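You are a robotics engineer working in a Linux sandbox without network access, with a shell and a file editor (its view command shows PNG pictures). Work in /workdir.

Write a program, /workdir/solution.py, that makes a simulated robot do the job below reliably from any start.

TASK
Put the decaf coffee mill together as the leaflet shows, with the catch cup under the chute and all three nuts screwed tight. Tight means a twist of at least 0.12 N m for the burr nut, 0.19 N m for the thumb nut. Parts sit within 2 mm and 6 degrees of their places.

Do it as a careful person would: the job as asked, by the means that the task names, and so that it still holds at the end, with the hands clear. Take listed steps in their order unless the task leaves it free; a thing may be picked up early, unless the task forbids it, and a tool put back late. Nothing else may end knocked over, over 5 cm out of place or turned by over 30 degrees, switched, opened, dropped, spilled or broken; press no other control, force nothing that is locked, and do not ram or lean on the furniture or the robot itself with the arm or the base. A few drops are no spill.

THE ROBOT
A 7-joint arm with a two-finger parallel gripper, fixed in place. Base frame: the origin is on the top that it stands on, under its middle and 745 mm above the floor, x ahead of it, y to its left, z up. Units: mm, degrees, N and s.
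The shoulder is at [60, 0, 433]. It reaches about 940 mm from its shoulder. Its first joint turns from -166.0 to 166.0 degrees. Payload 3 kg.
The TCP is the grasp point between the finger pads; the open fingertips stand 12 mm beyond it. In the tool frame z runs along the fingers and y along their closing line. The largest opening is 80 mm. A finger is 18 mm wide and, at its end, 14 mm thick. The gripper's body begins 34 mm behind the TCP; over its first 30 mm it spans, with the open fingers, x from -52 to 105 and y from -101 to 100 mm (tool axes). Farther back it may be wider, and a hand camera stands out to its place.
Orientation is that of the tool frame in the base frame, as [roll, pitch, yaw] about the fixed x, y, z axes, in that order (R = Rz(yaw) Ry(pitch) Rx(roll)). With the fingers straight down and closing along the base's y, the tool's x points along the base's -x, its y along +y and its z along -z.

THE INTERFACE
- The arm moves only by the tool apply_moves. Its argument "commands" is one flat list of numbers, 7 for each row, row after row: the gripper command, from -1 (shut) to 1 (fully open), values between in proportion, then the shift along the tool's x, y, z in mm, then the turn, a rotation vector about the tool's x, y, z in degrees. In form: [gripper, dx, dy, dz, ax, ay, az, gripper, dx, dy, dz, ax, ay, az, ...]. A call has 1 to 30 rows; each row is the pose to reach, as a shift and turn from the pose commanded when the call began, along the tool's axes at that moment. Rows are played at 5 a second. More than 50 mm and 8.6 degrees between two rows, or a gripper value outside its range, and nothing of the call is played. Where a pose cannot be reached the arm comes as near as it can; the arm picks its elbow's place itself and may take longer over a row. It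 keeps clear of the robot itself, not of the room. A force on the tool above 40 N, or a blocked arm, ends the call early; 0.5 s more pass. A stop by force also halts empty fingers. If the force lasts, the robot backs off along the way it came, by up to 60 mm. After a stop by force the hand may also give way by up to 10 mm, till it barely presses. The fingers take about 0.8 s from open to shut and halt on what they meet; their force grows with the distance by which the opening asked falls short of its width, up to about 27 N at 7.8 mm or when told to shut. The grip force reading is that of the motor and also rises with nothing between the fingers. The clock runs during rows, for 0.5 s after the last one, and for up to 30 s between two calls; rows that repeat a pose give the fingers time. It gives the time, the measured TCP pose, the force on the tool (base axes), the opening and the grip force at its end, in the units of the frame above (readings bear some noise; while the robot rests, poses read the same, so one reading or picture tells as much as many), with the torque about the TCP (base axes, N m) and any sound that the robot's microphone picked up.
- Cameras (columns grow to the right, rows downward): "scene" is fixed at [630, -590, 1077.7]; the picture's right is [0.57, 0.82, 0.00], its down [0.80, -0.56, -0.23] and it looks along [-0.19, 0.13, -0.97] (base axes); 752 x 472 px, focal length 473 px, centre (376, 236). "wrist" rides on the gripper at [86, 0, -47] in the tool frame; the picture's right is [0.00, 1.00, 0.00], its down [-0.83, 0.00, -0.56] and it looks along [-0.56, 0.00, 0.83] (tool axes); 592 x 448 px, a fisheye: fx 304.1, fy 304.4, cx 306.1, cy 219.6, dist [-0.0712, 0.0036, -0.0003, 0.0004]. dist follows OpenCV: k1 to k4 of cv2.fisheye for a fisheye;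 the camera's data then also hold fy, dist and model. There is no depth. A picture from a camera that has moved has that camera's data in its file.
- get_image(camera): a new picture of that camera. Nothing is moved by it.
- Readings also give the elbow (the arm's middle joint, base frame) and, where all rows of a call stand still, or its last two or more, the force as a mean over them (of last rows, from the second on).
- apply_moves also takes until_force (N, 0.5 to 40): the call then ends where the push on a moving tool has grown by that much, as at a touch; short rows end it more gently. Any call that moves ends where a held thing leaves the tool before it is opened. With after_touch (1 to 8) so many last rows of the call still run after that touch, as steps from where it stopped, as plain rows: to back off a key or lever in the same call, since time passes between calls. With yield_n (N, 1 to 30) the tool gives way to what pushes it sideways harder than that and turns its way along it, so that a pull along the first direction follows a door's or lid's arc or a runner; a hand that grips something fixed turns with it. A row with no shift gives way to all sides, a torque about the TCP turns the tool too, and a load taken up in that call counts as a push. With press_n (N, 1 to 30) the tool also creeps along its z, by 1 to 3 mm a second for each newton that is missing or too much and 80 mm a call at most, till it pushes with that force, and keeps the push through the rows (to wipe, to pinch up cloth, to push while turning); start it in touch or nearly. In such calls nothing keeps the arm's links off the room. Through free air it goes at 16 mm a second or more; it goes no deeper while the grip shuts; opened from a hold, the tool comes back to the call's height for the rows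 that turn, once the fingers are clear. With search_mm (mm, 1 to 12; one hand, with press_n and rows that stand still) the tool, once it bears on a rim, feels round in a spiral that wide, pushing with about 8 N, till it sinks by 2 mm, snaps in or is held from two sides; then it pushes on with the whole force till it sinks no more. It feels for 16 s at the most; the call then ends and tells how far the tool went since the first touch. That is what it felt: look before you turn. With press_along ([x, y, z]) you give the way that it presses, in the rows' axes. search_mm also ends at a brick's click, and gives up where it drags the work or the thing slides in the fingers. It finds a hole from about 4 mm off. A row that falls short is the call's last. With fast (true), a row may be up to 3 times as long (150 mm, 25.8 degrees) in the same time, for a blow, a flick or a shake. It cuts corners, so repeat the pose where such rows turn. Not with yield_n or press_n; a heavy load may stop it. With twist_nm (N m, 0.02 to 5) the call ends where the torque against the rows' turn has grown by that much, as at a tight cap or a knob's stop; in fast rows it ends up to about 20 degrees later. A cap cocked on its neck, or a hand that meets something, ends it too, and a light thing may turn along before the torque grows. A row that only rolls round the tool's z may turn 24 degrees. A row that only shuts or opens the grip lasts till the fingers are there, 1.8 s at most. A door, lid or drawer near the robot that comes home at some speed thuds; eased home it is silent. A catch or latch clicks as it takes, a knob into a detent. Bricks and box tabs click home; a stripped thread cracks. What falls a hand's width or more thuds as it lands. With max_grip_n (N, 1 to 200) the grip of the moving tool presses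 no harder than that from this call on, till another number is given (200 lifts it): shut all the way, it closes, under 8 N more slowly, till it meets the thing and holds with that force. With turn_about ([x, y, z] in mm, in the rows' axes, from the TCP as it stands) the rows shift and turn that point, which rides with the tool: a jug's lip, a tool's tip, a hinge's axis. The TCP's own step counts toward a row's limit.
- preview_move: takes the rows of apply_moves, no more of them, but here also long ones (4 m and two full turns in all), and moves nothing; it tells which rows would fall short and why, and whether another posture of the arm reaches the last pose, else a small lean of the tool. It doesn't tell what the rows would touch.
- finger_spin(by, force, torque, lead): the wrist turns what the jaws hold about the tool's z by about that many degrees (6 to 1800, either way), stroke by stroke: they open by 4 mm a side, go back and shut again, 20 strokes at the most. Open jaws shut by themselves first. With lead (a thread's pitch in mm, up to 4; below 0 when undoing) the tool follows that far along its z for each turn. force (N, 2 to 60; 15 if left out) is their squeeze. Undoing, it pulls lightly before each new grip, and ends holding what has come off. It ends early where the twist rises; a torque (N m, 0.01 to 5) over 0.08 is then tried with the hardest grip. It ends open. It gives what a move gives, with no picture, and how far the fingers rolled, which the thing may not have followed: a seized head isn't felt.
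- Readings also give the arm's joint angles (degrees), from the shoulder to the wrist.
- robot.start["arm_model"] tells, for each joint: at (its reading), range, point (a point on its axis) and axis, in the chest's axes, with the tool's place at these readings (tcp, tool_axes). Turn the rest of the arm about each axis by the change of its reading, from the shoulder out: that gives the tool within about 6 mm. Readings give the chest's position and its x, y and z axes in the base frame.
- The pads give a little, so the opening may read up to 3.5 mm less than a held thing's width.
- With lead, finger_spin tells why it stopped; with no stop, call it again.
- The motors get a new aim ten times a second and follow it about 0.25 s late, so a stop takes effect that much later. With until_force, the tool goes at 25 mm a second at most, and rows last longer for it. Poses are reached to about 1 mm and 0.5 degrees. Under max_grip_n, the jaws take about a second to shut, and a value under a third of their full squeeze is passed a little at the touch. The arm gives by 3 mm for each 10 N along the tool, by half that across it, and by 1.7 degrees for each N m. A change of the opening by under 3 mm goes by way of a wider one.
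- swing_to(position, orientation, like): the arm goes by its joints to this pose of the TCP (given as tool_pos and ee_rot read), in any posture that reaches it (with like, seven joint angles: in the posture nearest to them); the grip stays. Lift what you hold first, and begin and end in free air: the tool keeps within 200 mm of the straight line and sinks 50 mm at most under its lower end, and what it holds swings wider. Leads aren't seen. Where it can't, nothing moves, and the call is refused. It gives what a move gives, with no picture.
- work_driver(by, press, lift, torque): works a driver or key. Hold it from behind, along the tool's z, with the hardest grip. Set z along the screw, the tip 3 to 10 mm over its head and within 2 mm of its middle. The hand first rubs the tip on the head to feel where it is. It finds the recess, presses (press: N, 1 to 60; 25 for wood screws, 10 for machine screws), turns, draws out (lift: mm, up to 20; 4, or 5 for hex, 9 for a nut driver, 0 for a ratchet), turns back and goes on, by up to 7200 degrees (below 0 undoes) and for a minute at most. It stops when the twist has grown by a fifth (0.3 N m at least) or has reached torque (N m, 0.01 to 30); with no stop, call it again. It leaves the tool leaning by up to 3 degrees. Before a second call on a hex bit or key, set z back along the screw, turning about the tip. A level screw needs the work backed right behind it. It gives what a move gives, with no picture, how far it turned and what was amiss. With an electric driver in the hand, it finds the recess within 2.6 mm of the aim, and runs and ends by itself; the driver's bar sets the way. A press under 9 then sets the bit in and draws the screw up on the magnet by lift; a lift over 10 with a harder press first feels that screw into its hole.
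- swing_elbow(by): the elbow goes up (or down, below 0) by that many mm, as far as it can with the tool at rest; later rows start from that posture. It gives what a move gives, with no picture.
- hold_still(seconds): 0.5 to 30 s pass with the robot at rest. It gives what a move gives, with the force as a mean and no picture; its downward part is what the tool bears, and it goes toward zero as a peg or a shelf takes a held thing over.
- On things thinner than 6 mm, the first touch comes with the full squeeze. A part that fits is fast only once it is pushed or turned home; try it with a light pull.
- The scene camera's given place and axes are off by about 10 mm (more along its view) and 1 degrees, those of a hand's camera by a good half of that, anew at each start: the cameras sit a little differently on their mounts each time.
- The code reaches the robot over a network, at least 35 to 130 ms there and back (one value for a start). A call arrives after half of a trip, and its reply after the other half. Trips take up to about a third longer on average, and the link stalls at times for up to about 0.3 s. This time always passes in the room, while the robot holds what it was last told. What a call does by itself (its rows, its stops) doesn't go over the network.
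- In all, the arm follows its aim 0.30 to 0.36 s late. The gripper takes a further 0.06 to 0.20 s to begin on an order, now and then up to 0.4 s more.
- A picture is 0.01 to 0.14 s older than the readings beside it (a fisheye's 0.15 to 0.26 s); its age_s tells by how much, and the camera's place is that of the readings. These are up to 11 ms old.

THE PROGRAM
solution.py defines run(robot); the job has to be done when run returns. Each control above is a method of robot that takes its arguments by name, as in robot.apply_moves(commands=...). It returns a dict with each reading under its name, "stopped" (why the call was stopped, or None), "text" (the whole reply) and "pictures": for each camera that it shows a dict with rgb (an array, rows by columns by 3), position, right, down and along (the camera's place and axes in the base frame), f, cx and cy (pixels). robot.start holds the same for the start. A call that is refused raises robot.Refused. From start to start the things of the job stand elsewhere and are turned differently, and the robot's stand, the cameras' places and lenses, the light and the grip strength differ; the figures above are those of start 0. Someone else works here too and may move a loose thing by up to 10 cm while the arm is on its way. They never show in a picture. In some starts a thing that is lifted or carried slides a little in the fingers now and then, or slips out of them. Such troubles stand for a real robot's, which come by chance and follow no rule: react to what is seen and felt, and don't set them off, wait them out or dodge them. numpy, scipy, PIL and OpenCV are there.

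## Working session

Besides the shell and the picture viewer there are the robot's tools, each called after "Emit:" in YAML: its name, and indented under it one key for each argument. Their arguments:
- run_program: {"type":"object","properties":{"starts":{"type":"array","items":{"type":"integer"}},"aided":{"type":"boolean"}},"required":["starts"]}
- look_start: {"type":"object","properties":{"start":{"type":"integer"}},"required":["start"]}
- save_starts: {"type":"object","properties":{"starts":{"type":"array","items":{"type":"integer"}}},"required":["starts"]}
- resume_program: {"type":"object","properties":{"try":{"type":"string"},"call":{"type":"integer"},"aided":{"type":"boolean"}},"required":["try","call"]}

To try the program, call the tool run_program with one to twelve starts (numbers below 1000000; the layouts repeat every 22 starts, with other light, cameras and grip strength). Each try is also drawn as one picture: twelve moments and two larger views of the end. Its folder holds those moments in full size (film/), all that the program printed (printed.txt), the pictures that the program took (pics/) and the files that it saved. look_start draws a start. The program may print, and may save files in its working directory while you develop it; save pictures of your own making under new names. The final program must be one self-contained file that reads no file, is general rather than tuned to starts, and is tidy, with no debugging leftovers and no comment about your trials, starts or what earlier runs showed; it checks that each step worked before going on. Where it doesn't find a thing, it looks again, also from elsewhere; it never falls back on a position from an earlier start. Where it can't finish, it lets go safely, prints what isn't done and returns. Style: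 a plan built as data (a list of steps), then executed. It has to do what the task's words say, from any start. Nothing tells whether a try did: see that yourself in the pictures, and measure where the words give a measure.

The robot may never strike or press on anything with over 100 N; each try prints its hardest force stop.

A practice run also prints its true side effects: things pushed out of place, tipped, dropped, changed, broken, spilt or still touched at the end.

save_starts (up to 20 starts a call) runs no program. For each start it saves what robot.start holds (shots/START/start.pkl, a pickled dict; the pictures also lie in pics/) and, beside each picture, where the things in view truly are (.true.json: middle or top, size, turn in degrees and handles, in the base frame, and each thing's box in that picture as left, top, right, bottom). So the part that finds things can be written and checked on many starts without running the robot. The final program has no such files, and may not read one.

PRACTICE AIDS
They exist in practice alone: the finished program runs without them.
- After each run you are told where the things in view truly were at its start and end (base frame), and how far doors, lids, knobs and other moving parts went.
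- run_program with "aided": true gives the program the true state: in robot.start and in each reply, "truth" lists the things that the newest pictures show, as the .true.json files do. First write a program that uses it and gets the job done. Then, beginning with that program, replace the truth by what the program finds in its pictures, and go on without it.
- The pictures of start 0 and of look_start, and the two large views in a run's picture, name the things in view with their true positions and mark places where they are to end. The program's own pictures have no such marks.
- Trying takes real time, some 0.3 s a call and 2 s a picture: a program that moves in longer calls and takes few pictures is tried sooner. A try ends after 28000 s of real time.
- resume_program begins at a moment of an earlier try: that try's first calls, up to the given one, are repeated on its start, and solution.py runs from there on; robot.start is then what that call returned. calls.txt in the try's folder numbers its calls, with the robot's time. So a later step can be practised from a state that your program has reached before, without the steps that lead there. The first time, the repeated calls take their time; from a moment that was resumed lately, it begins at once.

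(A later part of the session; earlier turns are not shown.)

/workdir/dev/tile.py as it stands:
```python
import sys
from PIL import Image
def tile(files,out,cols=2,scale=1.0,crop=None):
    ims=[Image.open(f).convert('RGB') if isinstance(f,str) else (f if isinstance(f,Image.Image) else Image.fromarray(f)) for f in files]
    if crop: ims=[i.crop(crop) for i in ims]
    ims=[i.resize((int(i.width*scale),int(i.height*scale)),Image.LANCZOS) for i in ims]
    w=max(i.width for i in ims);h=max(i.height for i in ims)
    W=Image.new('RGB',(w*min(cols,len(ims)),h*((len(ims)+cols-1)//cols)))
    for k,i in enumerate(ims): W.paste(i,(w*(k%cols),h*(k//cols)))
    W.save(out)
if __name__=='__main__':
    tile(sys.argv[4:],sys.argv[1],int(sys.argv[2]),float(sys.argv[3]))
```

```bash
cd /workdir; cat src/b_models.py src/c_parts.py; cat dev/lg.sh dev/lf.sh; ls dev; cat dev/h_log.py dev/h_trace.py
```

```text
# ---------------------------------------------------------------------------------------------
# Models of the things
# ---------------------------------------------------------------------------------------------

# The mill's frame: the origin is on the table under the shaft, x runs along the board, and the
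# cup stands toward -y.
BOARD_TOP, BASE_TOP, DECK_TOP, BOSS_TOP, SHAFT_TOP, POST_TOP = 12, 24, 120, 125, 176, 187
POST_X, CUP_Y = 44, -72
BOARD_MIDDLE, BOARD_HALF = np.array([0, -70, 0]), np.array([349.5, 149.5, 0])


def stud(x, top):
    return Round([(0, DECK_TOP), (4, DECK_TOP), (3.9, top - 1.7), (2.9, top), (0, top)], (x, 0, 0))


BOARD = [Box(BOARD_MIDDLE - BOARD_HALF, BOARD_MIDDLE + BOARD_HALF + BOARD_TOP * Z)]
PEGS = [cylinder(radius, BOARD_TOP, top, (x, y, 0)) for x, y, radius, top in (
    (-125, 0, 3.5, 19), (-125, -70, 3.5, 24), (-125, -140, 3.5, 19), (125, -75, 3.5, 27),
    (185, -75, 3.5, 27), (125, -145, 3.5, 19), (185, -145, 3.5, 19), (285, 10, 12.5, 20))]
RESTS = [Box((x - 4, -15, BOARD_TOP), (x + 4, 35, 24)) for x in (135, 195)]
MILL = [
    Box((-59.7, -111.5, BOARD_TOP), (59.7, 49.7, BASE_TOP)),
    tube(27, 30.6, BASE_TOP, 27.2, (0, CUP_Y, 0)),
    cylinder(37.9, BASE_TOP, 112.5),
    Box((-57.4, -35.5, 112.5), (57.4, 35.5, DECK_TOP - 0.6)),
    cylinder(22.7, DECK_TOP, BOSS_TOP - 0.3),
    stud(0, SHAFT_TOP), stud(-POST_X, POST_TOP), stud(POST_X, POST_TOP),
    Box((11, -35.7, DECK_TOP), (16, -30.7, 129)), Box((-16, -35.7, DECK_TOP), (-11, -30.7, 129)),
]
SWITCH = [cylinder(7.5, 36, 42, frame=pose(73 * Z) @ turn(Y, 90))]
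LEAFLET = [Box((-210, 0, 0), (210, 303, -3), pose((0, -96, 3)) @ turn(X, 60))]
LEAFLET_STAND = [Prism([(-99, 0), (100, 0), (56, 269)], 211)]
ROBOT_PLATE = [Box((-187, -130.5, 67.5), (147.5, 216, 102)), cylinder(105, 0, 67.5)]
ROBOT_TRUNK = [Round([(0, 100), (73, 100), (62, 240), (62, 480), (0, 480)], (60, 0, 0)),
               Box((-100, -97, 100), (90, 97, 130)), cylinder(45, 100, 1200, (-140, 175, 0))]

# In the tool's frame.
HAND_CAMERA = pose((86, 0, -46.6)) @ turn(Y, -34.23) @ turn(Z, 90)
HAND_BODY = [
    Box((-18, -100, -34), (18, 100, -96)),
    *(Box((0, -99, 0), (18, 99, -58), turn(Z, side) @ pose(-39 * Z) @ turn(Y, -6.5)) for side in (0, 180)),
    Box((-29, -40, -72), (29, 40, -104)), Box((-12, -104, -70), (12, -40, -126)), Box((-52, -17, -46), (-24, 17, -84)),
    Box((-15, -14, -3), (15, 14, -29), HAND_CAMERA), Box((0, -6, -6), (66, 6, 6), pose((28, 0, -92)) @ turn(Y, -26)),
]


def fingers(opening):
    """Pad, crank and root of each finger."""
    solids = []
    for side in (turn(Z, 0), turn(Z, 180)):
        face = side @ pose((0, opening / 2, 0))
        solids += [Box((-9, 0, -6), (9, 14.5, 12), face),
                   Box((-10, -4, 0), (10, 3.5, -21), face @ pose((0, 12, -6)) @ turn(X, 31)),
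                   Box((-10.5, 11, -22), (10.5, 26.5, -34), face)]
    return solids


@dataclass
class Band:
    """Where the pads can hold a part: how wide it is there, and between which heights."""
    width: float
    low: float
    high: float
    spins: tuple = (0,)      # the hand's turns about the part's z
    shifts: tuple = (0,)     # and its shifts along the part's x


@dataclass(eq=False)
class Kind:
    """A kind of part. Its frame has the origin in the middle of its underside, and z up."""
    name: str
    solids: list
    bands: list              # the best one first
    balance: float           # the height of its centre of mass
    warm: bool = False       # brass, wood or red, as against steel or black
    clarity: float = 0.71    # the share of its outline that shows as edges in plain sight
    period: int = 0          # the turn about z after which it looks the same; 0 if it is round
    keyed: bool = False      # whether that turn matters at its place
    reversible: bool = False
    extras: tuple = ()       # solids that the fingers keep out of, but that have no outline

    def __post_init__(self):
        self.skin = skin(self.solids, 4)
        self.hull = self.skin[ConvexHull(self.skin).vertices]
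        self.hull = self.hull if len(self.hull) > 8 else skin(self.solids, 7)
        self.height = self.skin[:, 2].max()
        self.middle = self.height / 2 * Z
        self.reach = norm(self.skin - self.middle).max()
        ups = heading(np.arange(181))[:, [1, 2, 0]]
        self.poise = np.max((self.balance * Z - self.skin) @ ups.T, axis=0)
        self.rests = sorted({self.comes_to_rest(tilt) for tilt in range(0, 181, 15)})

    def comes_to_rest(self, tilt):
        """The tilt at which it ends when it is let go at the given one on level ground."""
        tilt = int(round(tilt))
        while True:
            near = np.arange(max(tilt - 3, 0), min(tilt + 4, 181))
            lowest = int(near[self.poise[near].argmin()])
            if lowest == tilt:
                return tilt
            tilt = lowest


def lathe(*profile):
    return [Round(profile)]


CUP = Kind("catch cup", lathe((0, 0), (26.1, 0), (26.1, 62), (24.6, 62), (24.6, 2), (0, 2)), [Band(52, 0, 62)], 26)
SWEEPER = Kind("sweeper wheel", lathe((4.6, 0), (21, 0), (21, 3.5), (9, 3.5), (9, 15.7), (4.6, 15.7)),
               [Band(18, 8, 16), Band(42, 0, 3.5)], 4.5, warm=True, extras=(tube(9, 20.5, 3, 8),))
CONE = Kind("cone burr", lathe((4.5, 0), (14.8, 0), (14.8, 6.5), (9.4, 20), (4.5, 20)), [Band(29.6, 0, 6.5)], 8.5)
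BURR_NUT = Kind("burr nut", lathe((4.5, 0), (11, 0), (11, 12.8), (8, 15.9), (0, 15.9), (0, 15.4), (4.5, 15.4)),
                [Band(22, 0, 12.8)], 8, clarity=0.64)
CHAMBER = Kind("burr chamber",
               [tube(24.2, 29, 0, 31.9), Prism([(-64, 3), (-27, 3), (-27, 22), (-54, 18), (-64, 10)], 9.5)],
               [Band(58, 0, 32, spins=tuple(range(0, 360, 15)))], 14.5, period=360, keyed=True)
RING = Kind("ring burr", lathe((17.5, 0), (22.6, 0), (22.6, 8), (27, 8), (27, 21.9), (16.8, 21.9)), [Band(54, 8, 22)], 12.5)
SPRING = Kind("spring", [Coil(6.5, 0.9, 46, 10)], [Band(14.8, 0, 46)], 23, clarity=0.42, period=360, reversible=True)
PLATE = Kind("bridge plate",
             [Box((-58, -28, 0), (58, 28, 7.8), holes=[(0, 0, 18), (-POST_X, 0, 4.8), (POST_X, 0, 4.8)])],
             [Band(56, 0, 8, shifts=(0, 14, -14, 30, -30, 46, -46)), Band(42.4, 0, 8, spins=(90,), shifts=(36.8, -36.8))],
             4, warm=True, clarity=0.8, period=180, keyed=True, reversible=True)
THUMB_NUT = Kind("thumb nut", lathe((4.6, 0), (7.6, 0), (7.6, 4), (12.85, 4), (12.85, 14), (4.6, 14)),
                 [Band(25.7, 4, 14)], 8.3, warm=True, clarity=0.75)
HOPPER = Kind("hopper", lathe((0, 0), (17, 0), (17, 6.7), (20.8, 6.7), (20.8, 22.2), (30, 42.6), (30, 78.9),
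                              (27.5, 78.9), (0, 1)), [Band(60, 43, 79)], 40, clarity=0.62)
LID = Kind("hopper lid", lathe((0, 0), (26, 0), (26, 7), (30, 7), (30, 11), (28.6, 12.9), (8.8, 12.9), (8.8, 29.1),
                               (6.8, 31), (0, 31)), [Band(17.6, 13, 29), Band(60, 7, 11)], 8.7, warm=True)
STOCK = [CUP, SWEEPER, CONE, BURR_NUT, CHAMBER, RING, SPRING, SPRING, PLATE, THUMB_NUT, THUMB_NUT, HOPPER, LID]
#!/bin/bash
# brief log: lg.sh run [pattern-from]
grep -v "^   \[" $1/log.txt | grep -v "^Done" | sed 's/  */ /g; s/\[ /[/g' | cut -c1-${2:-150}
#!/bin/bash
# full log, compact: reads stdin
sed 's/  */ /g; s/\[ /[/g; s/ \]/]/g; s/ e=[^]]*]//; s/Tz=[^ ]*//; s/np.float64//g; s/swing_to was refused: //; s/the commanded pose.*//; s/max_grip_n/g/; s/until_force/uf/' | sed -E '/swing/s/F=\[[^]]*\]//' | cut -c1-${1:-170}
build.py
data.py
ed.py
f1.py
f2.py
f3.py
f4.py
f5.py
f6.py
g1.py
g2.py
g3.py
g4.py
g5.py
g6.py
g7.py
g8.py
g9.py
h_known.py
h_log.py
h_low.py
h_quick.py
h_survey.py
h_trace.py
h_x1.py
h_x2.py
h_x3.py
i1.py
i2.py
i3.py
lf.sh
lg.sh
lint.py
m1.py
m2.py
m3.py
m4.py
m5.py
m6.py
m7.py
m8.py
meas.py
mill.py
mini.py
n1.py
n2.py
n3.py
n4.py
n5.py
p1.py
p2.py
p3.py
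p4.py
s1.py
t1.py
t2.py
t3.py
tile.py
import pickle, time, json
np.set_printoptions(precision=2, suppress=True, linewidth=170)
_call=Arm.call
_STD=('time_s','tool_pos','ee_rot','contact_force','wrist_torque','gripper_','joint angles','elbow','chest','joints allow','stops so','mean force')
def _logged(self,control,aim,**a):
    try: _call(self,control,aim,**a)
    except Trouble as e:
        print('   !!',e,np.round(a.get('position',0)),np.round(a.get('like',0))); raise
    extra=' | '.join(l for l in self.text.split('\n') if not l.startswith(_STD)).replace("the force on the tool changed by as much as was asked; the commanded pose now lies on the row's line, as far along as the tool got","TOUCH")
    opt={k:v for k,v in a.items() if k not in('commands','position','orientation','like','seconds')}
    dq=f" dq={np.abs(self.joints-a['like']).max():.0f} q={self.joints.round().astype(int)}" if 'like' in a else ''
    if control!='hold_still' or extra:
        print(f"   [{self.text.split()[1]}] {control[:5]} p={self.tool[:3,3]} e={(self.tool[:3,3]-aim[:3,3]).round(1)} tilt={angle_between(self.tool[:3,2],-Z):.1f} w={self.opening} F={self.force} Tz={self.torque[2]}{dq} {opt or ''} {extra}")
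Arm.call=_logged
def true_mill(robot,T=None):
    for t in T or robot.get_image(camera='wrist').get('truth') or []:
        if t['name']=='mill base': return pose((*t['centre'][:2],0))@turn(Z,t['yaw'])@pose((0,31,0))
import builtins
_logf=open('log.txt','w',buffering=1)
def print(*a,**k): builtins.print(*a,**k,file=_logf)
def say(*a): builtins.print(*a); print(*a)
_truth=[]
_pic=Arm.picture
_npic=[0]; _hands=[]
def _picture(self,camera='wrist'):
    self.call("hold_still", self.aim, seconds=0.5); r=self.robot.get_image(camera=camera)
    _truth[:]=r.get('truth') or []; _npic[0]+=1
    return r['pictures'][camera]
Arm.picture=_picture
def _c(p): return carry(p.frame,(p.kind.skin.min(0)+p.kind.skin.max(0))/2)
def _vs(p):
    if p is None: return 'None'
    o=f'{p.kind.name} {_c(p).round(1)} tilt {p.tilt:.1f} sc {p.score:.2f} pic{_npic[0]}'
    T=[t for t in _truth if t['name']==p.kind.name]
    if T:
        t=min(T,key=lambda t:norm(t['centre']-_c(p))); o+=f" TRUE d={(t['centre']-_c(p)).round(1)} tilt {t['tilt']}"
    return o
def _wrap(cls,name,after=None,before=None):
    f=getattr(cls,name)
    def g(self,*a,**k):
        b=before(self,*a) if before else None; t=time.process_time()
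        r=f(self,*a,**k)
        if after: print(f' {name} ({time.process_time()-t:.0f}s):',after(self,r,b,*a))
        return r
    setattr(cls,name,g)
def _lean(T): return int(round(90-angle_between(T[:3,0],Z)))
def _plan(s,r,b,*a):
    if r is None: return None
    h,p,q=r[-3:]; return f'hold lean {h.lean} at {h.tool[:3,3]} c{h.cost:.1f} pick lean {_lean(p.way[0])} c{p.cost:.1f} o{p.opening} put lean {_lean(q.way[0])} c{q.cost:.1f}'
def _inhand(s,r,b):
    l=s.workplace.load; p=Part(l.kind,s.arm.tool@l.frame).rated([r])
    _hands.append(dict(pic=_npic[0],kind=STOCK.index(l.kind),before=b.frame,after=l.frame,tool=s.arm.tool,mount=s.workplace.mount,opening=s.arm.opening,truth=[t for t in _truth if t['name']==l.kind.name])); pickle.dump(_hands,open('hands.pkl','wb'))
    return f'moved {(l.middle-b.middle).round(1)} turned {offset(pose(axes=b.frame[:3,:3].T),pose(axes=l.frame[:3,:3].T))[3:].round(1)} '+_vs(p)
_wrap(Finder,'examine',lambda s,r,b,p:_vs(r))
_wrap(Finder,'search',lambda s,r,b,*a:[f"{p.kind.name[:7]} {p.score:.2f} {p.tilt:.0f}" for p in s.workplace.loose if p not in b]+['missing',[k.name for k in s.missing()]],lambda s,*a:list(s.workplace.loose))
_wrap(Planner,'direct',_plan); _wrap(Planner,'by_parking',_plan)
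_wrap(Assembler,'look_in_hand',_inhand,lambda s:s.workplace.load)
_wrap(Nook,'access',lambda s,r,b:r and f'{s.part.kind.name} lean {r[0].lean} gap {-r[1].cost:.1f} o {r[1].opening:.0f} n {len(r[1].way)}')
_wrap(Planner,'parking',lambda s,r,b:r and f'lean {_lean(r.way[0])} at {r.way[0][:3,3].round()} tilt {Part(s.part.kind,r.way[0]@r.held).tilt:.0f}')
_wrap(Assembler,'prepare',lambda s,r,b,*a:'')
_states=[]
def _begin(s,st):
    W=s.workplace; print('==',st.words,f'cpu {time.process_time():.0f}')
    _states.append(dict(t=s.arm.text.split()[1],mill=W.mill,mount=W.mount,leaflet=W.fixed[4].frame,table=s.finder.table.frame,loose=[(STOCK.index(p.kind),p.frame,p.score) for p in W.loose],n=len(W.built),joints=s.arm.joints,tool=s.arm.tool))
    pickle.dump(_states,open('states.pkl','wb'))
_wrap(Assembler,'carry_out',None,_begin)
_fit=Part.fitted
def _fitted(self,*a,**k):
    r=_fit(self,*a,**k)
    import sys
    if sys._getframe(1).f_code.co_name in('look_at_seat','take'): print('  ',sys._getframe(1).f_code.co_name,(r.middle-self.middle).round(1),'z',r.frame[2,3].round(1),_vs(r))
    return r
Part.fitted=_fitted
_p0=print
def print(*a,**k):
    if a and a[0] in('Trouble:','Stopped:','Not done:'): builtins.print(*a)
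    _p0(*a,**k)
```

```bash
cd /workdir; cat src/a_geometry.py; cat dev/h_trace.py; cat dev/ed.py; cat dev/data.py
```

```text
"""Puts the decaf coffee mill together.

Every thing has a small geometric model. Its outline is fitted to the hand camera's pictures to
tell where it lies, on the table or in the fingers; the same models keep the arm clear of things.
Lengths are in mm; a pose is a 4 x 4 matrix.
"""
import contextlib
import functools
import itertools
from dataclasses import dataclass

import cv2
import numpy as np
from scipy import ndimage
from scipy.sparse.csgraph import dijkstra
from scipy.spatial import ConvexHull, KDTree
from scipy.spatial.transform import Rotation

X, Y, Z = np.eye(3)


# ---------------------------------------------------------------------------------------------
# Geometry
# ---------------------------------------------------------------------------------------------

def norm(v):
    return np.sqrt(np.einsum("...i,...i", v, v))


def unit(v):
    return np.asarray(v, float) / np.maximum(norm(v), 1e-12)[..., None]


def angle_between(a, b):
    return np.degrees(np.arccos(np.clip(np.sum(unit(a) * unit(b), axis=-1), -1, 1)))


def heading(degrees):
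    a = np.radians(degrees)
    return np.stack([np.cos(a), np.sin(a), 0 * a], axis=-1)


def bearing(v):
    return np.degrees(np.arctan2(v[1], v[0]))


def pose(place=(0, 0, 0), axes=None):
    result = np.eye(4)
    result[:3, 3] = place
    if axes is not None:
        result[:3, :3] = axes
    return result


def turn(axis, degrees=1.0):
    return pose(axes=Rotation.from_rotvec(np.multiply(axis, degrees), degrees=True).as_matrix())


def motions(turns, pivots, shifts):
    """Many motions at once: each a turn (a rotation vector in degrees) about a pivot, then a shift."""
    rotation = Rotation.from_rotvec(turns, degrees=True)
    result = np.tile(np.eye(4), (len(turns), 1, 1))
    result[:, :3, :3], result[:, :3, 3] = rotation.as_matrix(), pivots + shifts - rotation.apply(pivots)
    return result


def inverse(frame):
    return pose(-frame[:3, :3].T @ frame[:3, 3], frame[:3, :3].T)


def carry(frame, points):
    return np.asarray(points) @ frame[:3, :3].T + frame[:3, 3]


def into(frame, points):
    return (np.asarray(points) - frame[:3, 3]) @ frame[:3, :3]


def nudge(six):
    """The pose given by a shift and a rotation vector in degrees."""
    return pose(six[:3]) @ turn(six[3:])


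def offset(start, end):
    """The shift and rotation vector that lead from one pose to another, in the first one's axes."""
    step = inverse(start) @ end
    return np.r_[step[:3, 3], Rotation.from_matrix(step[:3, :3]).as_rotvec(degrees=True)]


def aligning(a, b):
    """The shortest turn that takes direction a to direction b."""
    axis = np.cross(a, b)
    if norm(axis) < 1e-9:
        axis = np.cross(a, X if abs(a[0]) < 0.9 else Y)
    return turn(unit(axis), angle_between(a, b))


def spaced(length, step):
    count = max(int(round(length / step)), 1)
    return (np.arange(count) + 0.5) / count


def around(half, step):
    return np.arange(-round(half / step), round(half / step) + 1) * step


def lattice(*ranges):
    """All points with the given x, y and z."""
    return np.stack(np.meshgrid(*ranges, indexing="ij"), axis=-1).astype(float)


class Round:
    """A solid of revolution about z. Its profile of (radius, height) runs anticlockwise."""

    def __init__(self, profile, at=(0, 0, 0), frame=None):
        self.frame = pose(at) if frame is None else frame
        self.start = np.array(profile, float)
        self.run = np.roll(self.start, -1, axis=0) - self.start
        self.radius = self.start[:, 0].max()
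        self.low, self.high = self.start[:, 1].min(), self.start[:, 1].max()
        self.middle = carry(self.frame, [0, 0, (self.low + self.high) / 2])
        self.reach = np.hypot(self.radius, (self.high - self.low) / 2)

    def edges(self, eye, step):
        """Points and directions along the rims and along the flanks' silhouettes."""
        eye = into(self.frame, eye)
        points, along = [], []
        for (r, z), (dr, dz) in zip(self.start, self.run):
            if r > 0:
                out = heading(360 * spaced(max(2 * np.pi * r, 8 * step), step))
                points.append(r * out + z * Z)
                along.append(np.cross(Z, out))
            if dz > 0 and r + dr / 2 > 0:
                cosine = (r + dr / dz * (eye[2] - z)) / max(norm(eye[:2]), 1e-6)
                if abs(cosine) < 0.98:
                    for side in (-1, 1):
                        out = heading(bearing(eye) + side * np.degrees(np.arccos(cosine)))
                        line = dr * out + dz * Z
                        share = spaced(norm(line), step)[:, None]
                        points.append(r * out + z * Z + share * line)
                        along.append(np.tile(unit(line), (len(share), 1)))
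        return carry(self.frame, np.vstack(points)), np.vstack(along) @ self.frame[:3, :3].T

    def hit(self, eye, rays):
        """How many of its own lengths each ray from the eye runs before it meets the solid."""
        eye, rays = into(self.frame, eye), rays @ self.frame[:3, :3]
        (r, z), (dr, dz) = self.start.T[..., None], self.run.T[..., None]
        flat = dz == 0
        slope = dr / np.where(flat, 1, dz)
        r0, r1 = r + slope * (eye[2] - z), slope * rays[:, 2]
        aa, ab, bb = np.sum(rays[:, :2] ** 2, axis=1), rays[:, :2] @ eye[:2], eye[:2] @ eye[:2]
        a, b, c = aa - r1 * r1, ab - r0 * r1, bb - r0 * r0
        with np.errstate(all="ignore"):
            root = np.sqrt(b * b - a * c)
            t = np.where(flat, (z - eye[2]) / rays[:, 2], np.stack([-b - root, -b + root]) / a)
            share = np.where(flat, (np.sqrt(aa * t * t + 2 * ab * t + bb) - r) / dr,
                             (eye[2] + t * rays[:, 2] - z) / dz)
            return np.where((share >= 0) & (share <= 1) & (t > 0), t, np.inf).min(axis=(0, 1))

    def distance(self, points):
        """Distance from the surface, below zero inside."""
        local = into(self.frame, points)
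        r = norm(local[:, :2]) - self.start[:, :1]
        z = local[:, 2] - self.start[:, 1:]
        dr, dz = self.run.T[..., None]
        share = np.clip((r * dr + z * dz) / (dr * dr + dz * dz), 0, 1)
        skin = self.start[:, 0] + self.run[:, 0] / 2 > 0
        gap = np.hypot(r - share * dr, z - share * dz)[skin].min(axis=0)
        crossings = ((z >= 0) != (z >= dz)) & ((r * dz - z * dr) * dz < 0)
        return np.where(crossings.sum(axis=0) % 2, -gap, gap)


def cylinder(radius, low, high, at=(0, 0, 0), frame=None):
    return Round([(0, low), (radius, low), (radius, high), (0, high)], at, frame)


def tube(inner, outer, low, high, at=(0, 0, 0)):
    return Round([(inner, low), (outer, low), (outer, high), (inner, high)], at)


class Box:
    """A block between two corners, with round holes (x, y, radius) along z."""

    def __init__(self, low, high, frame=np.eye(4), holes=()):
        self.frame = frame @ pose(np.add(low, high) / 2)
        self.half = np.abs(np.subtract(high, low)) / 2
        self.middle, self.reach, self.holes = self.frame[:3, 3], norm(self.half), holes

    def edges(self, eye, step):
        points, along = [], []
        for k, a, b in itertools.product(range(3), (-1, 1), (-1, 1)):
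            share = 2 * spaced(2 * self.half[k], step)[:, None] - 1
            points.append((np.roll([0, a, b], k) + share * np.roll(X, k)) * self.half)
            along.append(np.tile(np.roll(X, k), (len(share), 1)))
        for x, y, r in self.holes:
            out = heading(360 * spaced(max(2 * np.pi * r, 8 * step), step))
            points.append(r * out + (x, y, self.half[2]))
            along.append(np.cross(Z, out))
        return carry(self.frame, np.vstack(points)), np.vstack(along) @ self.frame[:3, :3].T

    def hit(self, eye, rays):
        eye, rays = into(self.frame, eye), rays @ self.frame[:3, :3] + 1e-12
        a, b = (-self.half - eye) / rays, (self.half - eye) / rays
        enter, leave = np.minimum(a, b).max(axis=1), np.maximum(a, b).min(axis=1)
        return np.where((enter < leave) & (enter > 0), enter, np.inf)

    def distance(self, points):
        local = into(self.frame, points)
        gap = np.abs(local) - self.half
        gap = norm(np.maximum(gap, 0)) + np.minimum(gap.max(axis=1), 0)
        for x, y, r in self.holes:
            gap = np.maximum(gap, r - norm(local[:, :2] - (x, y)))
        return gap


class Prism(Box):
    """A convex profile of (y, z), anticlockwise, drawn out along x."""

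    def __init__(self, profile, half_width):
        super().__init__((-half_width, *np.min(profile, axis=0)), (half_width, *np.max(profile, axis=0)))
        corners = np.insert(profile, 0, 0, axis=1) - self.middle
        runs, side = np.roll(corners, -1, axis=0) - corners, half_width * X
        self.normals = np.vstack([unit(np.cross(runs, X)), X, -X])
        self.levels = np.sum(self.normals * np.vstack([corners, side, -side]), axis=1)
        self.lines = [*zip(corners - side, runs), *zip(corners + side, runs), *((c - side, 2 * side) for c in corners)]

    def edges(self, eye, step):
        points, along = zip(*[(start + share * run, unit(run)) for start, run in self.lines
                              for share in spaced(norm(run), step)])
        return carry(self.frame, points), np.array(along)

    def hit(self, eye, rays):
        rate = rays @ self.normals.T + 1e-12
        t = (self.levels - self.normals @ into(self.frame, eye)) / rate
        enter, leave = np.where(rate < 0, t, -np.inf).max(axis=1), np.where(rate > 0, t, np.inf).min(axis=1)
        return np.where((enter < leave) & (enter > 0), enter, np.inf)

    def distance(self, points):
        return np.maximum(super().distance(points), np.max(into(self.frame, points) @ self.normals.T - self.levels, axis=1))


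class Coil(Round):
    """A right-handed coil of wire, wound closer at its ends."""

    def __init__(self, radius, wire, height, turns):
        super().__init__([(radius - wire, 0), (radius + wire, 0), (radius + wire, height), (radius - wire, height)])
        self.wire, self.turns = wire, turns

    def edges(self, eye, step):
        radius = self.radius - self.wire
        share = spaced(2 * np.pi * radius * self.turns, 1.5 * step)
        out = heading(360 * self.turns * share)
        core = radius * out + np.interp(share, (0, 0.13, 0.87, 1), (0.012, 0.07, 0.915, 0.975))[:, None] * self.high * Z
        along = unit(2 * np.pi * radius * np.cross(Z, out) + self.high / self.turns * Z)
        aside = self.wire * unit(np.cross(along, core - eye))
        return np.vstack([core - aside, core + aside]), np.vstack([along, along])

    def hit(self, eye, rays):
        return super().hit(eye, rays) + 5 * self.wire / norm(rays)


def hidden(solids, eye, points):
    """Which points the solids hide from the eye."""
    rays = points - eye
    first = np.min([solid.hit(eye, rays) for solid in solids], axis=0)
    return (1 - first) * norm(rays) > 0.4


def outline(solids, eye, step):
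    """The edges of the solids that the eye sees: points and directions."""
    points, along = map(np.vstack, zip(*[solid.edges(eye, step) for solid in solids]))
    seen = ~hidden(solids, eye, points)
    return points[seen], along[seen]


def skin(solids, step):
    """Points all over the solids' surfaces."""
    points = []
    for solid in solids:
        if isinstance(solid, Box):
            grid = lattice(*[np.linspace(-1, 1, int(2 * half / step) + 2) for half in solid.half])
            local = grid[np.abs(grid).max(axis=-1) == 1] * solid.half
        else:
            local = np.vstack([r * heading(360 * spaced(2 * np.pi * r + 3 * step, step)) + z * Z
                               for start, run in zip(solid.start, solid.run)
                               for r, z in np.linspace(start, start + run, int(norm(run) / step) + 1, False)])
        points.append(carry(solid.frame, local))
    return np.vstack(points)
_truth=[]
_pic=Arm.picture
_npic=[0]; _hands=[]
def _picture(self,camera='wrist'):
    self.call("hold_still", self.aim, seconds=0.5); r=self.robot.get_image(camera=camera)
    _truth[:]=r.get('truth') or []; _npic[0]+=1
    return r['pictures'][camera]
Arm.picture=_picture
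def _c(p): return carry(p.frame,(p.kind.skin.min(0)+p.kind.skin.max(0))/2)
def _vs(p):
    if p is None: return 'None'
    o=f'{p.kind.name} {_c(p).round(1)} tilt {p.tilt:.1f} sc {p.score:.2f} pic{_npic[0]}'
    T=[t for t in _truth if t['name']==p.kind.name]
    if T:
        t=min(T,key=lambda t:norm(t['centre']-_c(p))); o+=f" TRUE d={(t['centre']-_c(p)).round(1)} tilt {t['tilt']}"
    return o
def _wrap(cls,name,after=None,before=None):
    f=getattr(cls,name)
    def g(self,*a,**k):
        b=before(self,*a) if before else None; t=time.process_time()
        r=f(self,*a,**k)
        if after: print(f' {name} ({time.process_time()-t:.0f}s):',after(self,r,b,*a))
        return r
    setattr(cls,name,g)
def _lean(T): return int(round(90-angle_between(T[:3,0],Z)))
def _plan(s,r,b,*a):
    if r is None: return None
    h,p,q=r[-3:]; return f'hold lean {h.lean} at {h.tool[:3,3]} c{h.cost:.1f} pick lean {_lean(p.way[0])} c{p.cost:.1f} o{p.opening} put lean {_lean(q.way[0])} c{q.cost:.1f}'
def _inhand(s,r,b):
    l=s.workplace.load; p=Part(l.kind,s.arm.tool@l.frame).rated([r])
    _hands.append(dict(pic=_npic[0],kind=STOCK.index(l.kind),before=b.frame,after=l.frame,tool=s.arm.tool,mount=s.workplace.mount,opening=s.arm.opening,truth=[t for t in _truth if t['name']==l.kind.name])); pickle.dump(_hands,open('hands.pkl','wb'))
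    return f'moved {(l.middle-b.middle).round(1)} turned {offset(pose(axes=b.frame[:3,:3].T),pose(axes=l.frame[:3,:3].T))[3:].round(1)} '+_vs(p)
_wrap(Finder,'examine',lambda s,r,b,p:_vs(r))
_wrap(Finder,'search',lambda s,r,b,*a:[f"{p.kind.name[:7]} {p.score:.2f} {p.tilt:.0f}" for p in s.workplace.loose if p not in b]+['missing',[k.name for k in s.missing()]],lambda s,*a:list(s.workplace.loose))
_wrap(Planner,'direct',_plan); _wrap(Planner,'by_parking',_plan)
_wrap(Assembler,'look_in_hand',_inhand,lambda s:s.workplace.load)
_wrap(Nook,'access',lambda s,r,b:r and f'{s.part.kind.name} lean {r[0].lean} gap {-r[1].cost:.1f} o {r[1].opening:.0f} n {len(r[1].way)}')
_wrap(Planner,'parking',lambda s,r,b:r and f'lean {_lean(r.way[0])} at {r.way[0][:3,3].round()} tilt {Part(s.part.kind,r.way[0]@r.held).tilt:.0f}')
_wrap(Assembler,'prepare',lambda s,r,b,*a:'')
_states=[]
def _begin(s,st):
    W=s.workplace; print('==',st.words,f'cpu {time.process_time():.0f}')
    _states.append(dict(t=s.arm.text.split()[1],mill=W.mill,mount=W.mount,leaflet=W.fixed[4].frame,table=s.finder.table.frame,loose=[(STOCK.index(p.kind),p.frame,p.score) for p in W.loose],n=len(W.built),joints=s.arm.joints,tool=s.arm.tool))
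    pickle.dump(_states,open('states.pkl','wb'))
_wrap(Assembler,'carry_out',None,_begin)
_fit=Part.fitted
def _fitted(self,*a,**k):
    r=_fit(self,*a,**k)
    import sys
    if sys._getframe(1).f_code.co_name in('look_at_seat','take'): print('  ',sys._getframe(1).f_code.co_name,(r.middle-self.middle).round(1),'z',r.frame[2,3].round(1),_vs(r))
    return r
Part.fitted=_fitted
_p0=print
def print(*a,**k):
    if a and a[0] in('Trouble:','Stopped:','Not done:'): builtins.print(*a)
    _p0(*a,**k)
def sub(f,a,b,n=1):
    f='/workdir/src/'+f+'.py' if '/' not in f else f
    s=open(f).read(); assert s.count(a)==n,(f,s.count(a),a[:60]); open(f,'w').write(s.replace(a,b))
import os; os.environ["OMP_NUM_THREADS"]=os.environ["OPENBLAS_NUM_THREADS"]="1"
import sys; sys.path.insert(0,'/workdir/dev')
from mill import *
import pickle,time,json,glob,os
from PIL import Image
from tile import tile
np.set_printoptions(precision=2,suppress=True,linewidth=170)
def pic(f):
    p=json.load(open(f[:-4]+'.json')); p['rgb']=np.array(Image.open(f).convert('RGB')); return p
def load(run,mount=np.eye(4)):
    return [View(pic(f),mount) for f in sorted(glob.glob(run+'/pics/*_wrist.png'))[1:]]
def truth(s):
    T={}
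    for f in glob.glob(f'/workdir/shots/{s%22}/pics/*.true.json'):
        for t in json.load(open(f))['things']: T[(t['name'],tuple(t['centre']))]=t
    return list(T.values())
MILLS={0:(276,-375,90),10:(460,1,135)}
def tmill(s):
    m=[(*t['centre'][:2],t['yaw']) for t in truth(s) if t['name']=='mill base'] or [MILLS[s%22]]
    return pose((*m[0][:2],0))@turn(Z,m[0][2])@pose((0,31,0))
def over(v,bodies,centre=None,half=60,out=300,gain=1.0,spacing=3,label=''):
    c=v.project(bodies[0].middle if centre is None else centre); sc=out/(2*half)
    A=np.array([[sc,0,(half-c[0])*sc],[0,sc,(half-c[1])*sc]])
    im=cv2.warpAffine(v.rgb,A,(out,out),flags=cv2.INTER_CUBIC); im=(255*(im/255.)**(1/gain)).astype(np.uint8)
    for b,col in zip(bodies,[(0,255,0),(255,0,255),(255,255,0),(0,255,255)]*9):
        for q in v.trace(b,spacing)[1]@A[:,:2].T+A[:,2]: cv2.circle(im,(int(round(q[0])),int(round(q[1]))),1 if out>250 else 0,col,-1)
    cv2.putText(im,label,(3,13),0,0.42,(255,255,0),1)
    return im
RUNS={int(r.split('start')[1]):r for r in sorted(glob.glob('/workdir/runs/00[789]_*')+glob.glob('/workdir/runs/011_*')) if os.path.exists(r+'/survey.pkl')}
def scene(s):
    r=RUNS[s]; d=pickle.load(open(r+'/survey.pkl','rb')); M=d['mill']
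    fixed=[Body(ROBOT_TRUNK),Body(ROBOT_PLATE),Body(BOARD,M),Body(PEGS+RESTS,M),Body(MILL+SWITCH,M),Body(LEAFLET_STAND,d['leaflet'])]
    return load(r,d['mount']),M,fixed
def table_body(vs,M):
    sc,e=best_standing(vs,[Box((-500,0,-1),(500,1,0))],M@pose((0,-300,0)),[0],around(70,1),[0],1,8)
    return Body([Box((-900,0,-30),(900,800,0))],e),sc
def true_parts(s):
    import re
    return [t for t in truth(s) if t['name'] in [k.name for k in STOCK]]
def centre(p): return carry(p.frame,(p.kind.skin.min(0)+p.kind.skin.max(0))/2)
def places(vs,M,fixed):
    tb=find_table(vs,M); ey=into(M,tb.frame[:3,3])[1]
    return raised_places(vs,M,((-500,ey,6),(500,260,96)),tb,[Body(BOARD+PEGS+RESTS+MILL[:2],M)],[fixed[0],fixed[1],fixed[5],Body(MILL[2:]+SWITCH,M)])
class Fake:
    def __init__(s,k): s.start=pickle.load(open(f'/workdir/shots/{k}/start.pkl','rb'))
def world(s):
    d=pickle.load(open(RUNS[s]+'/survey.pkl','rb')); M=d['mill']; W=Workplace(Fake(s)); W.mill=M; W.unseen=95
    W.fixed+=[Body(BOARD,M),Body(PEGS+RESTS,M),Body(MILL+SWITCH,M),Body(LEAFLET_STAND,d['leaflet'])]
    W.loose=[Part(STOCK[x[1]],x[2]) for x in pickle.load(open('/workdir/v/gt.pkl','rb')) if x[0]==s]
    return W
def rpics(run): return sorted(glob.glob(run+'/pics/*_wrist.png'))
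def rworld(run,k=0):
    d=pickle.load(open(run+'/states.pkl','rb'))[k]; M=d['mill']; s=int(run.split('start')[1])
    W=Workplace(Fake(s%22)); W.mill=M; W.unseen=95; W.mount=d['mount']
    W.fixed+=[Body(BOARD,M),Body(PEGS+RESTS,M),Body(MILL+SWITCH,M),Body(LEAFLET_STAND,d['leaflet'])]
    W.loose=[Part(STOCK[i],f,sc) for i,f,sc in d['loose']]
    W.built=[Part(st.kind,M@pose(st.seat)) for st in PLAN[:d['n']]]
    W.arm.joints,W.arm.tool=d['joints'],d['tool']
    F=Finder(W); F.table=Body([Box((-900,0,-30),(900,800,0))],d['table'])
    return W,F
def rview(run,n,mount,opening=80): return View(pic(rpics(run)[n]),mount,opening)
```

```bash
cd /workdir; ls runs | tr '\n' ' '; echo; cat runs/0{1,2}*/log.txt 2>/dev/null | grep '!!' | sed 's/swing_to was refused: //' | sed 's/  */ /g' | cut -c1-260 | uniq -c | sort -rn | head -50
```

```text
002_start1 004_start7 005_start11 006_start16 007_start16 007_start7 007_start8 008_start0 008_start1 008_start10 008_start12 008_start2 008_start3 008_start4 008_start5 008_start6 008_start9 009_start11 009_start13 009_start14 009_start15 009_start17 009_start18 009_start19 009_start20 009_start21 010_start11 011_start19 012_start9 013_start14 014_start14 015_start9 016_start14 016_start9 017_start14 017_start2 017_start9 018_start27 018_start28 018_start29 018_start38 019_start25 019_start27 019_start28 019_start35 019_start38 019_start43 020_start0 021_start8 022_start22 022_start25 022_start30 022_start35 022_start37 022_start40 
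     48  !! it found no way there; nothing moved [262. -63. 101.] [ 6. 27. -39. 172. -65. -20. -103.]
     26  !! it found no way there; nothing moved [222. 133. 108.] [-34. 26. 37. 172. -56. 9. 80.]
     16  !! it found no way there; nothing moved [262. -63. 101.] [ 6. 27. -39. 172. -65. -20. -104.]
      9  !! it found no way there; nothing moved [-89. 294. 134.] [ 116. 14. 1. 156. 8. 27. -115.]
      8  !! it found no way there; nothing moved [262. -63. 101.] [ 6. 27. -39. 172. -65. -20. -102.]
      8  !! it found no way there; nothing moved [261. -63. 101.] [ 6. 27. -39. 172. -65. -20. -104.]
      8  !! it found no way there; nothing moved [261. -63. 101.] [ 6. 27. -39. 172. -65. -20. -104.]
      8  !! it found no way there; nothing moved [221. 133. 108.] [-34. 26. 37. 172. -56. 9. 80.]
      8  !! it found no way there; nothing moved [-35. 310. 122.] [ 112. 17. -2. 168. 5. -8. -166.]
      6  !! it found no way there; nothing moved [-83. 297. 134.] [ 115. 14. 1. 156. 7. 27. -116.]
      6  !! it found no way there; nothing moved [-83. 297. 133.] [ 115. 14. 1. 156. 7. 27. -116.]
      6  !! it found no way there; nothing moved [-35. 310. 122.] [ 112. 17. -2. 168. 5. -8. -166.]
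      5  !! it found no way there; nothing moved [337. 10. 221.] [ 50. 11. -54. 148. -160. -27. 24.]
      5  !! it found no way there; nothing moved [-83. 297. 133.] [ 115. 14. 1. 156. 7. 27. -116.]
      5  !! it found no way there; nothing moved [-79. 306. 75.] [126. 30. -6. 144. -25. 37. 103.]
      5  !! it found no way there; nothing moved [-79. 306. 75.] [126. 30. -6. 144. -25. 37. 103.]
      5  !! it found no way there; nothing moved [-130. 367. 175.] [119. 11. -0. 154. 16. 14. 103.]
      4  !! it found no way there; nothing moved [368. -21. 208.] [ 27. 15. -37. 141. -160. -27. -72.]
      4  !! it found no way there; nothing moved [-89. 301. 78.] [125. 29. -3. 144. -26. 38. -75.]
      4  !! it found no way there; nothing moved [-89. 294. 134.] [ 116. 14. 1. 156. 8. 27. -115.]
      4  !! it found no way there; nothing moved [-35. 310. 123.] [ 112. 17. -2. 168. 5. -8. -166.]
      4  !! it found no way there; nothing moved [-170. 336. 144.] [122. 17. 2. 148. 18. 23. -28.]
      4  !! it found no way there; nothing moved [-119. 372. 172.] [122. 12. -9. 158. -16. 0. -95.]
      3  !! it found no way there; nothing moved [368. -21. 207.] [ 27. 15. -37. 141. -160. -27. -72.]
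      3  !! it found no way there; nothing moved [337. 10. 221.] [ 50. 11. -54. 148. -160. -27. 24.]
      3  !! it found no way there; nothing moved [-79. 307. 76.] [126. 29. -5. 144. -25. 37. 103.]
      3  !! it found no way there; nothing moved [-79. 307. 75.] [123. 30. -3. 143. -28. 37. -75.]
      3  !! it found no way there; nothing moved [-79. 306. 75.] [123. 30. -3. 143. -28. 37. -75.]
      3  !! it found no way there; nothing moved [-36. 310. 122.] [ 112. 17. -2. 168. 5. -8. -166.]
      3  !! it found no way there; nothing moved [-36. 310. 122.] [ 112. 17. -2. 168. 5. -8. -166.]
      3  !! it found no way there; nothing moved [-170. 336. 144.] [122. 17. 2. 148. 18. 23. -28.]
      3  !! it found no way there; nothing moved [-119. 371. 173.] [122. 12. -9. 158. -16. 0. -95.]
      3  !! it found no way there; nothing moved [ 542. -513. 880.] 0
      3  !! it found no way there; nothing moved
      2  !! it found no way there; nothing moved [299. 190. 171.] [-54. 15. 74. 170. -40. 10. 68.]
      2  !! it found no way there; nothing moved [266. 170. 153.] [-53. 20. 66. 172. -46. 12. 72.]
      2  !! it found no way there; nothing moved [-93. 301. 154.] [117. 9. -2. 161. -25. 18. -86.]
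      2  !! it found no way there; nothing moved [-89. 301. 77.] [125. 29. -3. 144. -26. 38. -75.]
      2  !! it found no way there; nothing moved [-89. 301. 77.] [125. 29. -3. 144. -26. 38. -75.]
      2  !! it found no way there; nothing moved [-89. 301. 77.] [125. 29. -3. 144. -26. 38. -75.]
      2  !! it found no way there; nothing moved [-79. 307. 75.] [123. 30. -3. 143. -28. 37. -75.]
      2  !! it found no way there; nothing moved [-79. 306. 75.] [126. 30. -6. 144. -25. 37. 103.]
      2  !! it found no way there; nothing moved [-79. 306. 75.] [123. 30. -3. 143. -28. 37. -75.]
      2  !! it found no way there; nothing moved [-79. 306. 74.] [126. 30. -6. 144. -26. 36. 103.]
      2  !! it found no way there; nothing moved [-210. 333. 146.] [132. 20. -1. 140. -16. 35. 100.]
      2  !! it found no way there; nothing moved [-192. 336. 144.] [125. 18. 1. 145. 9. 26. 74.]
      2  !! it found no way there; nothing moved [-117. 357. 174.] [125. 10. -11. 160. -20. -0. -91.]
      2  !! it found no way there; nothing moved [-117. 357. 174.] [125. 10. -11. 160. -20. -0. -91.]
      2  !! it found no way there; nothing moved [-116. 369. 167.] [ 125. 13. -11. 159. -10. -1. -100.]
      1  !! it found no way there; nothing moved [522. 104. 312.] [ 31. 2. -33. 142. -108. -13. -3.]
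```

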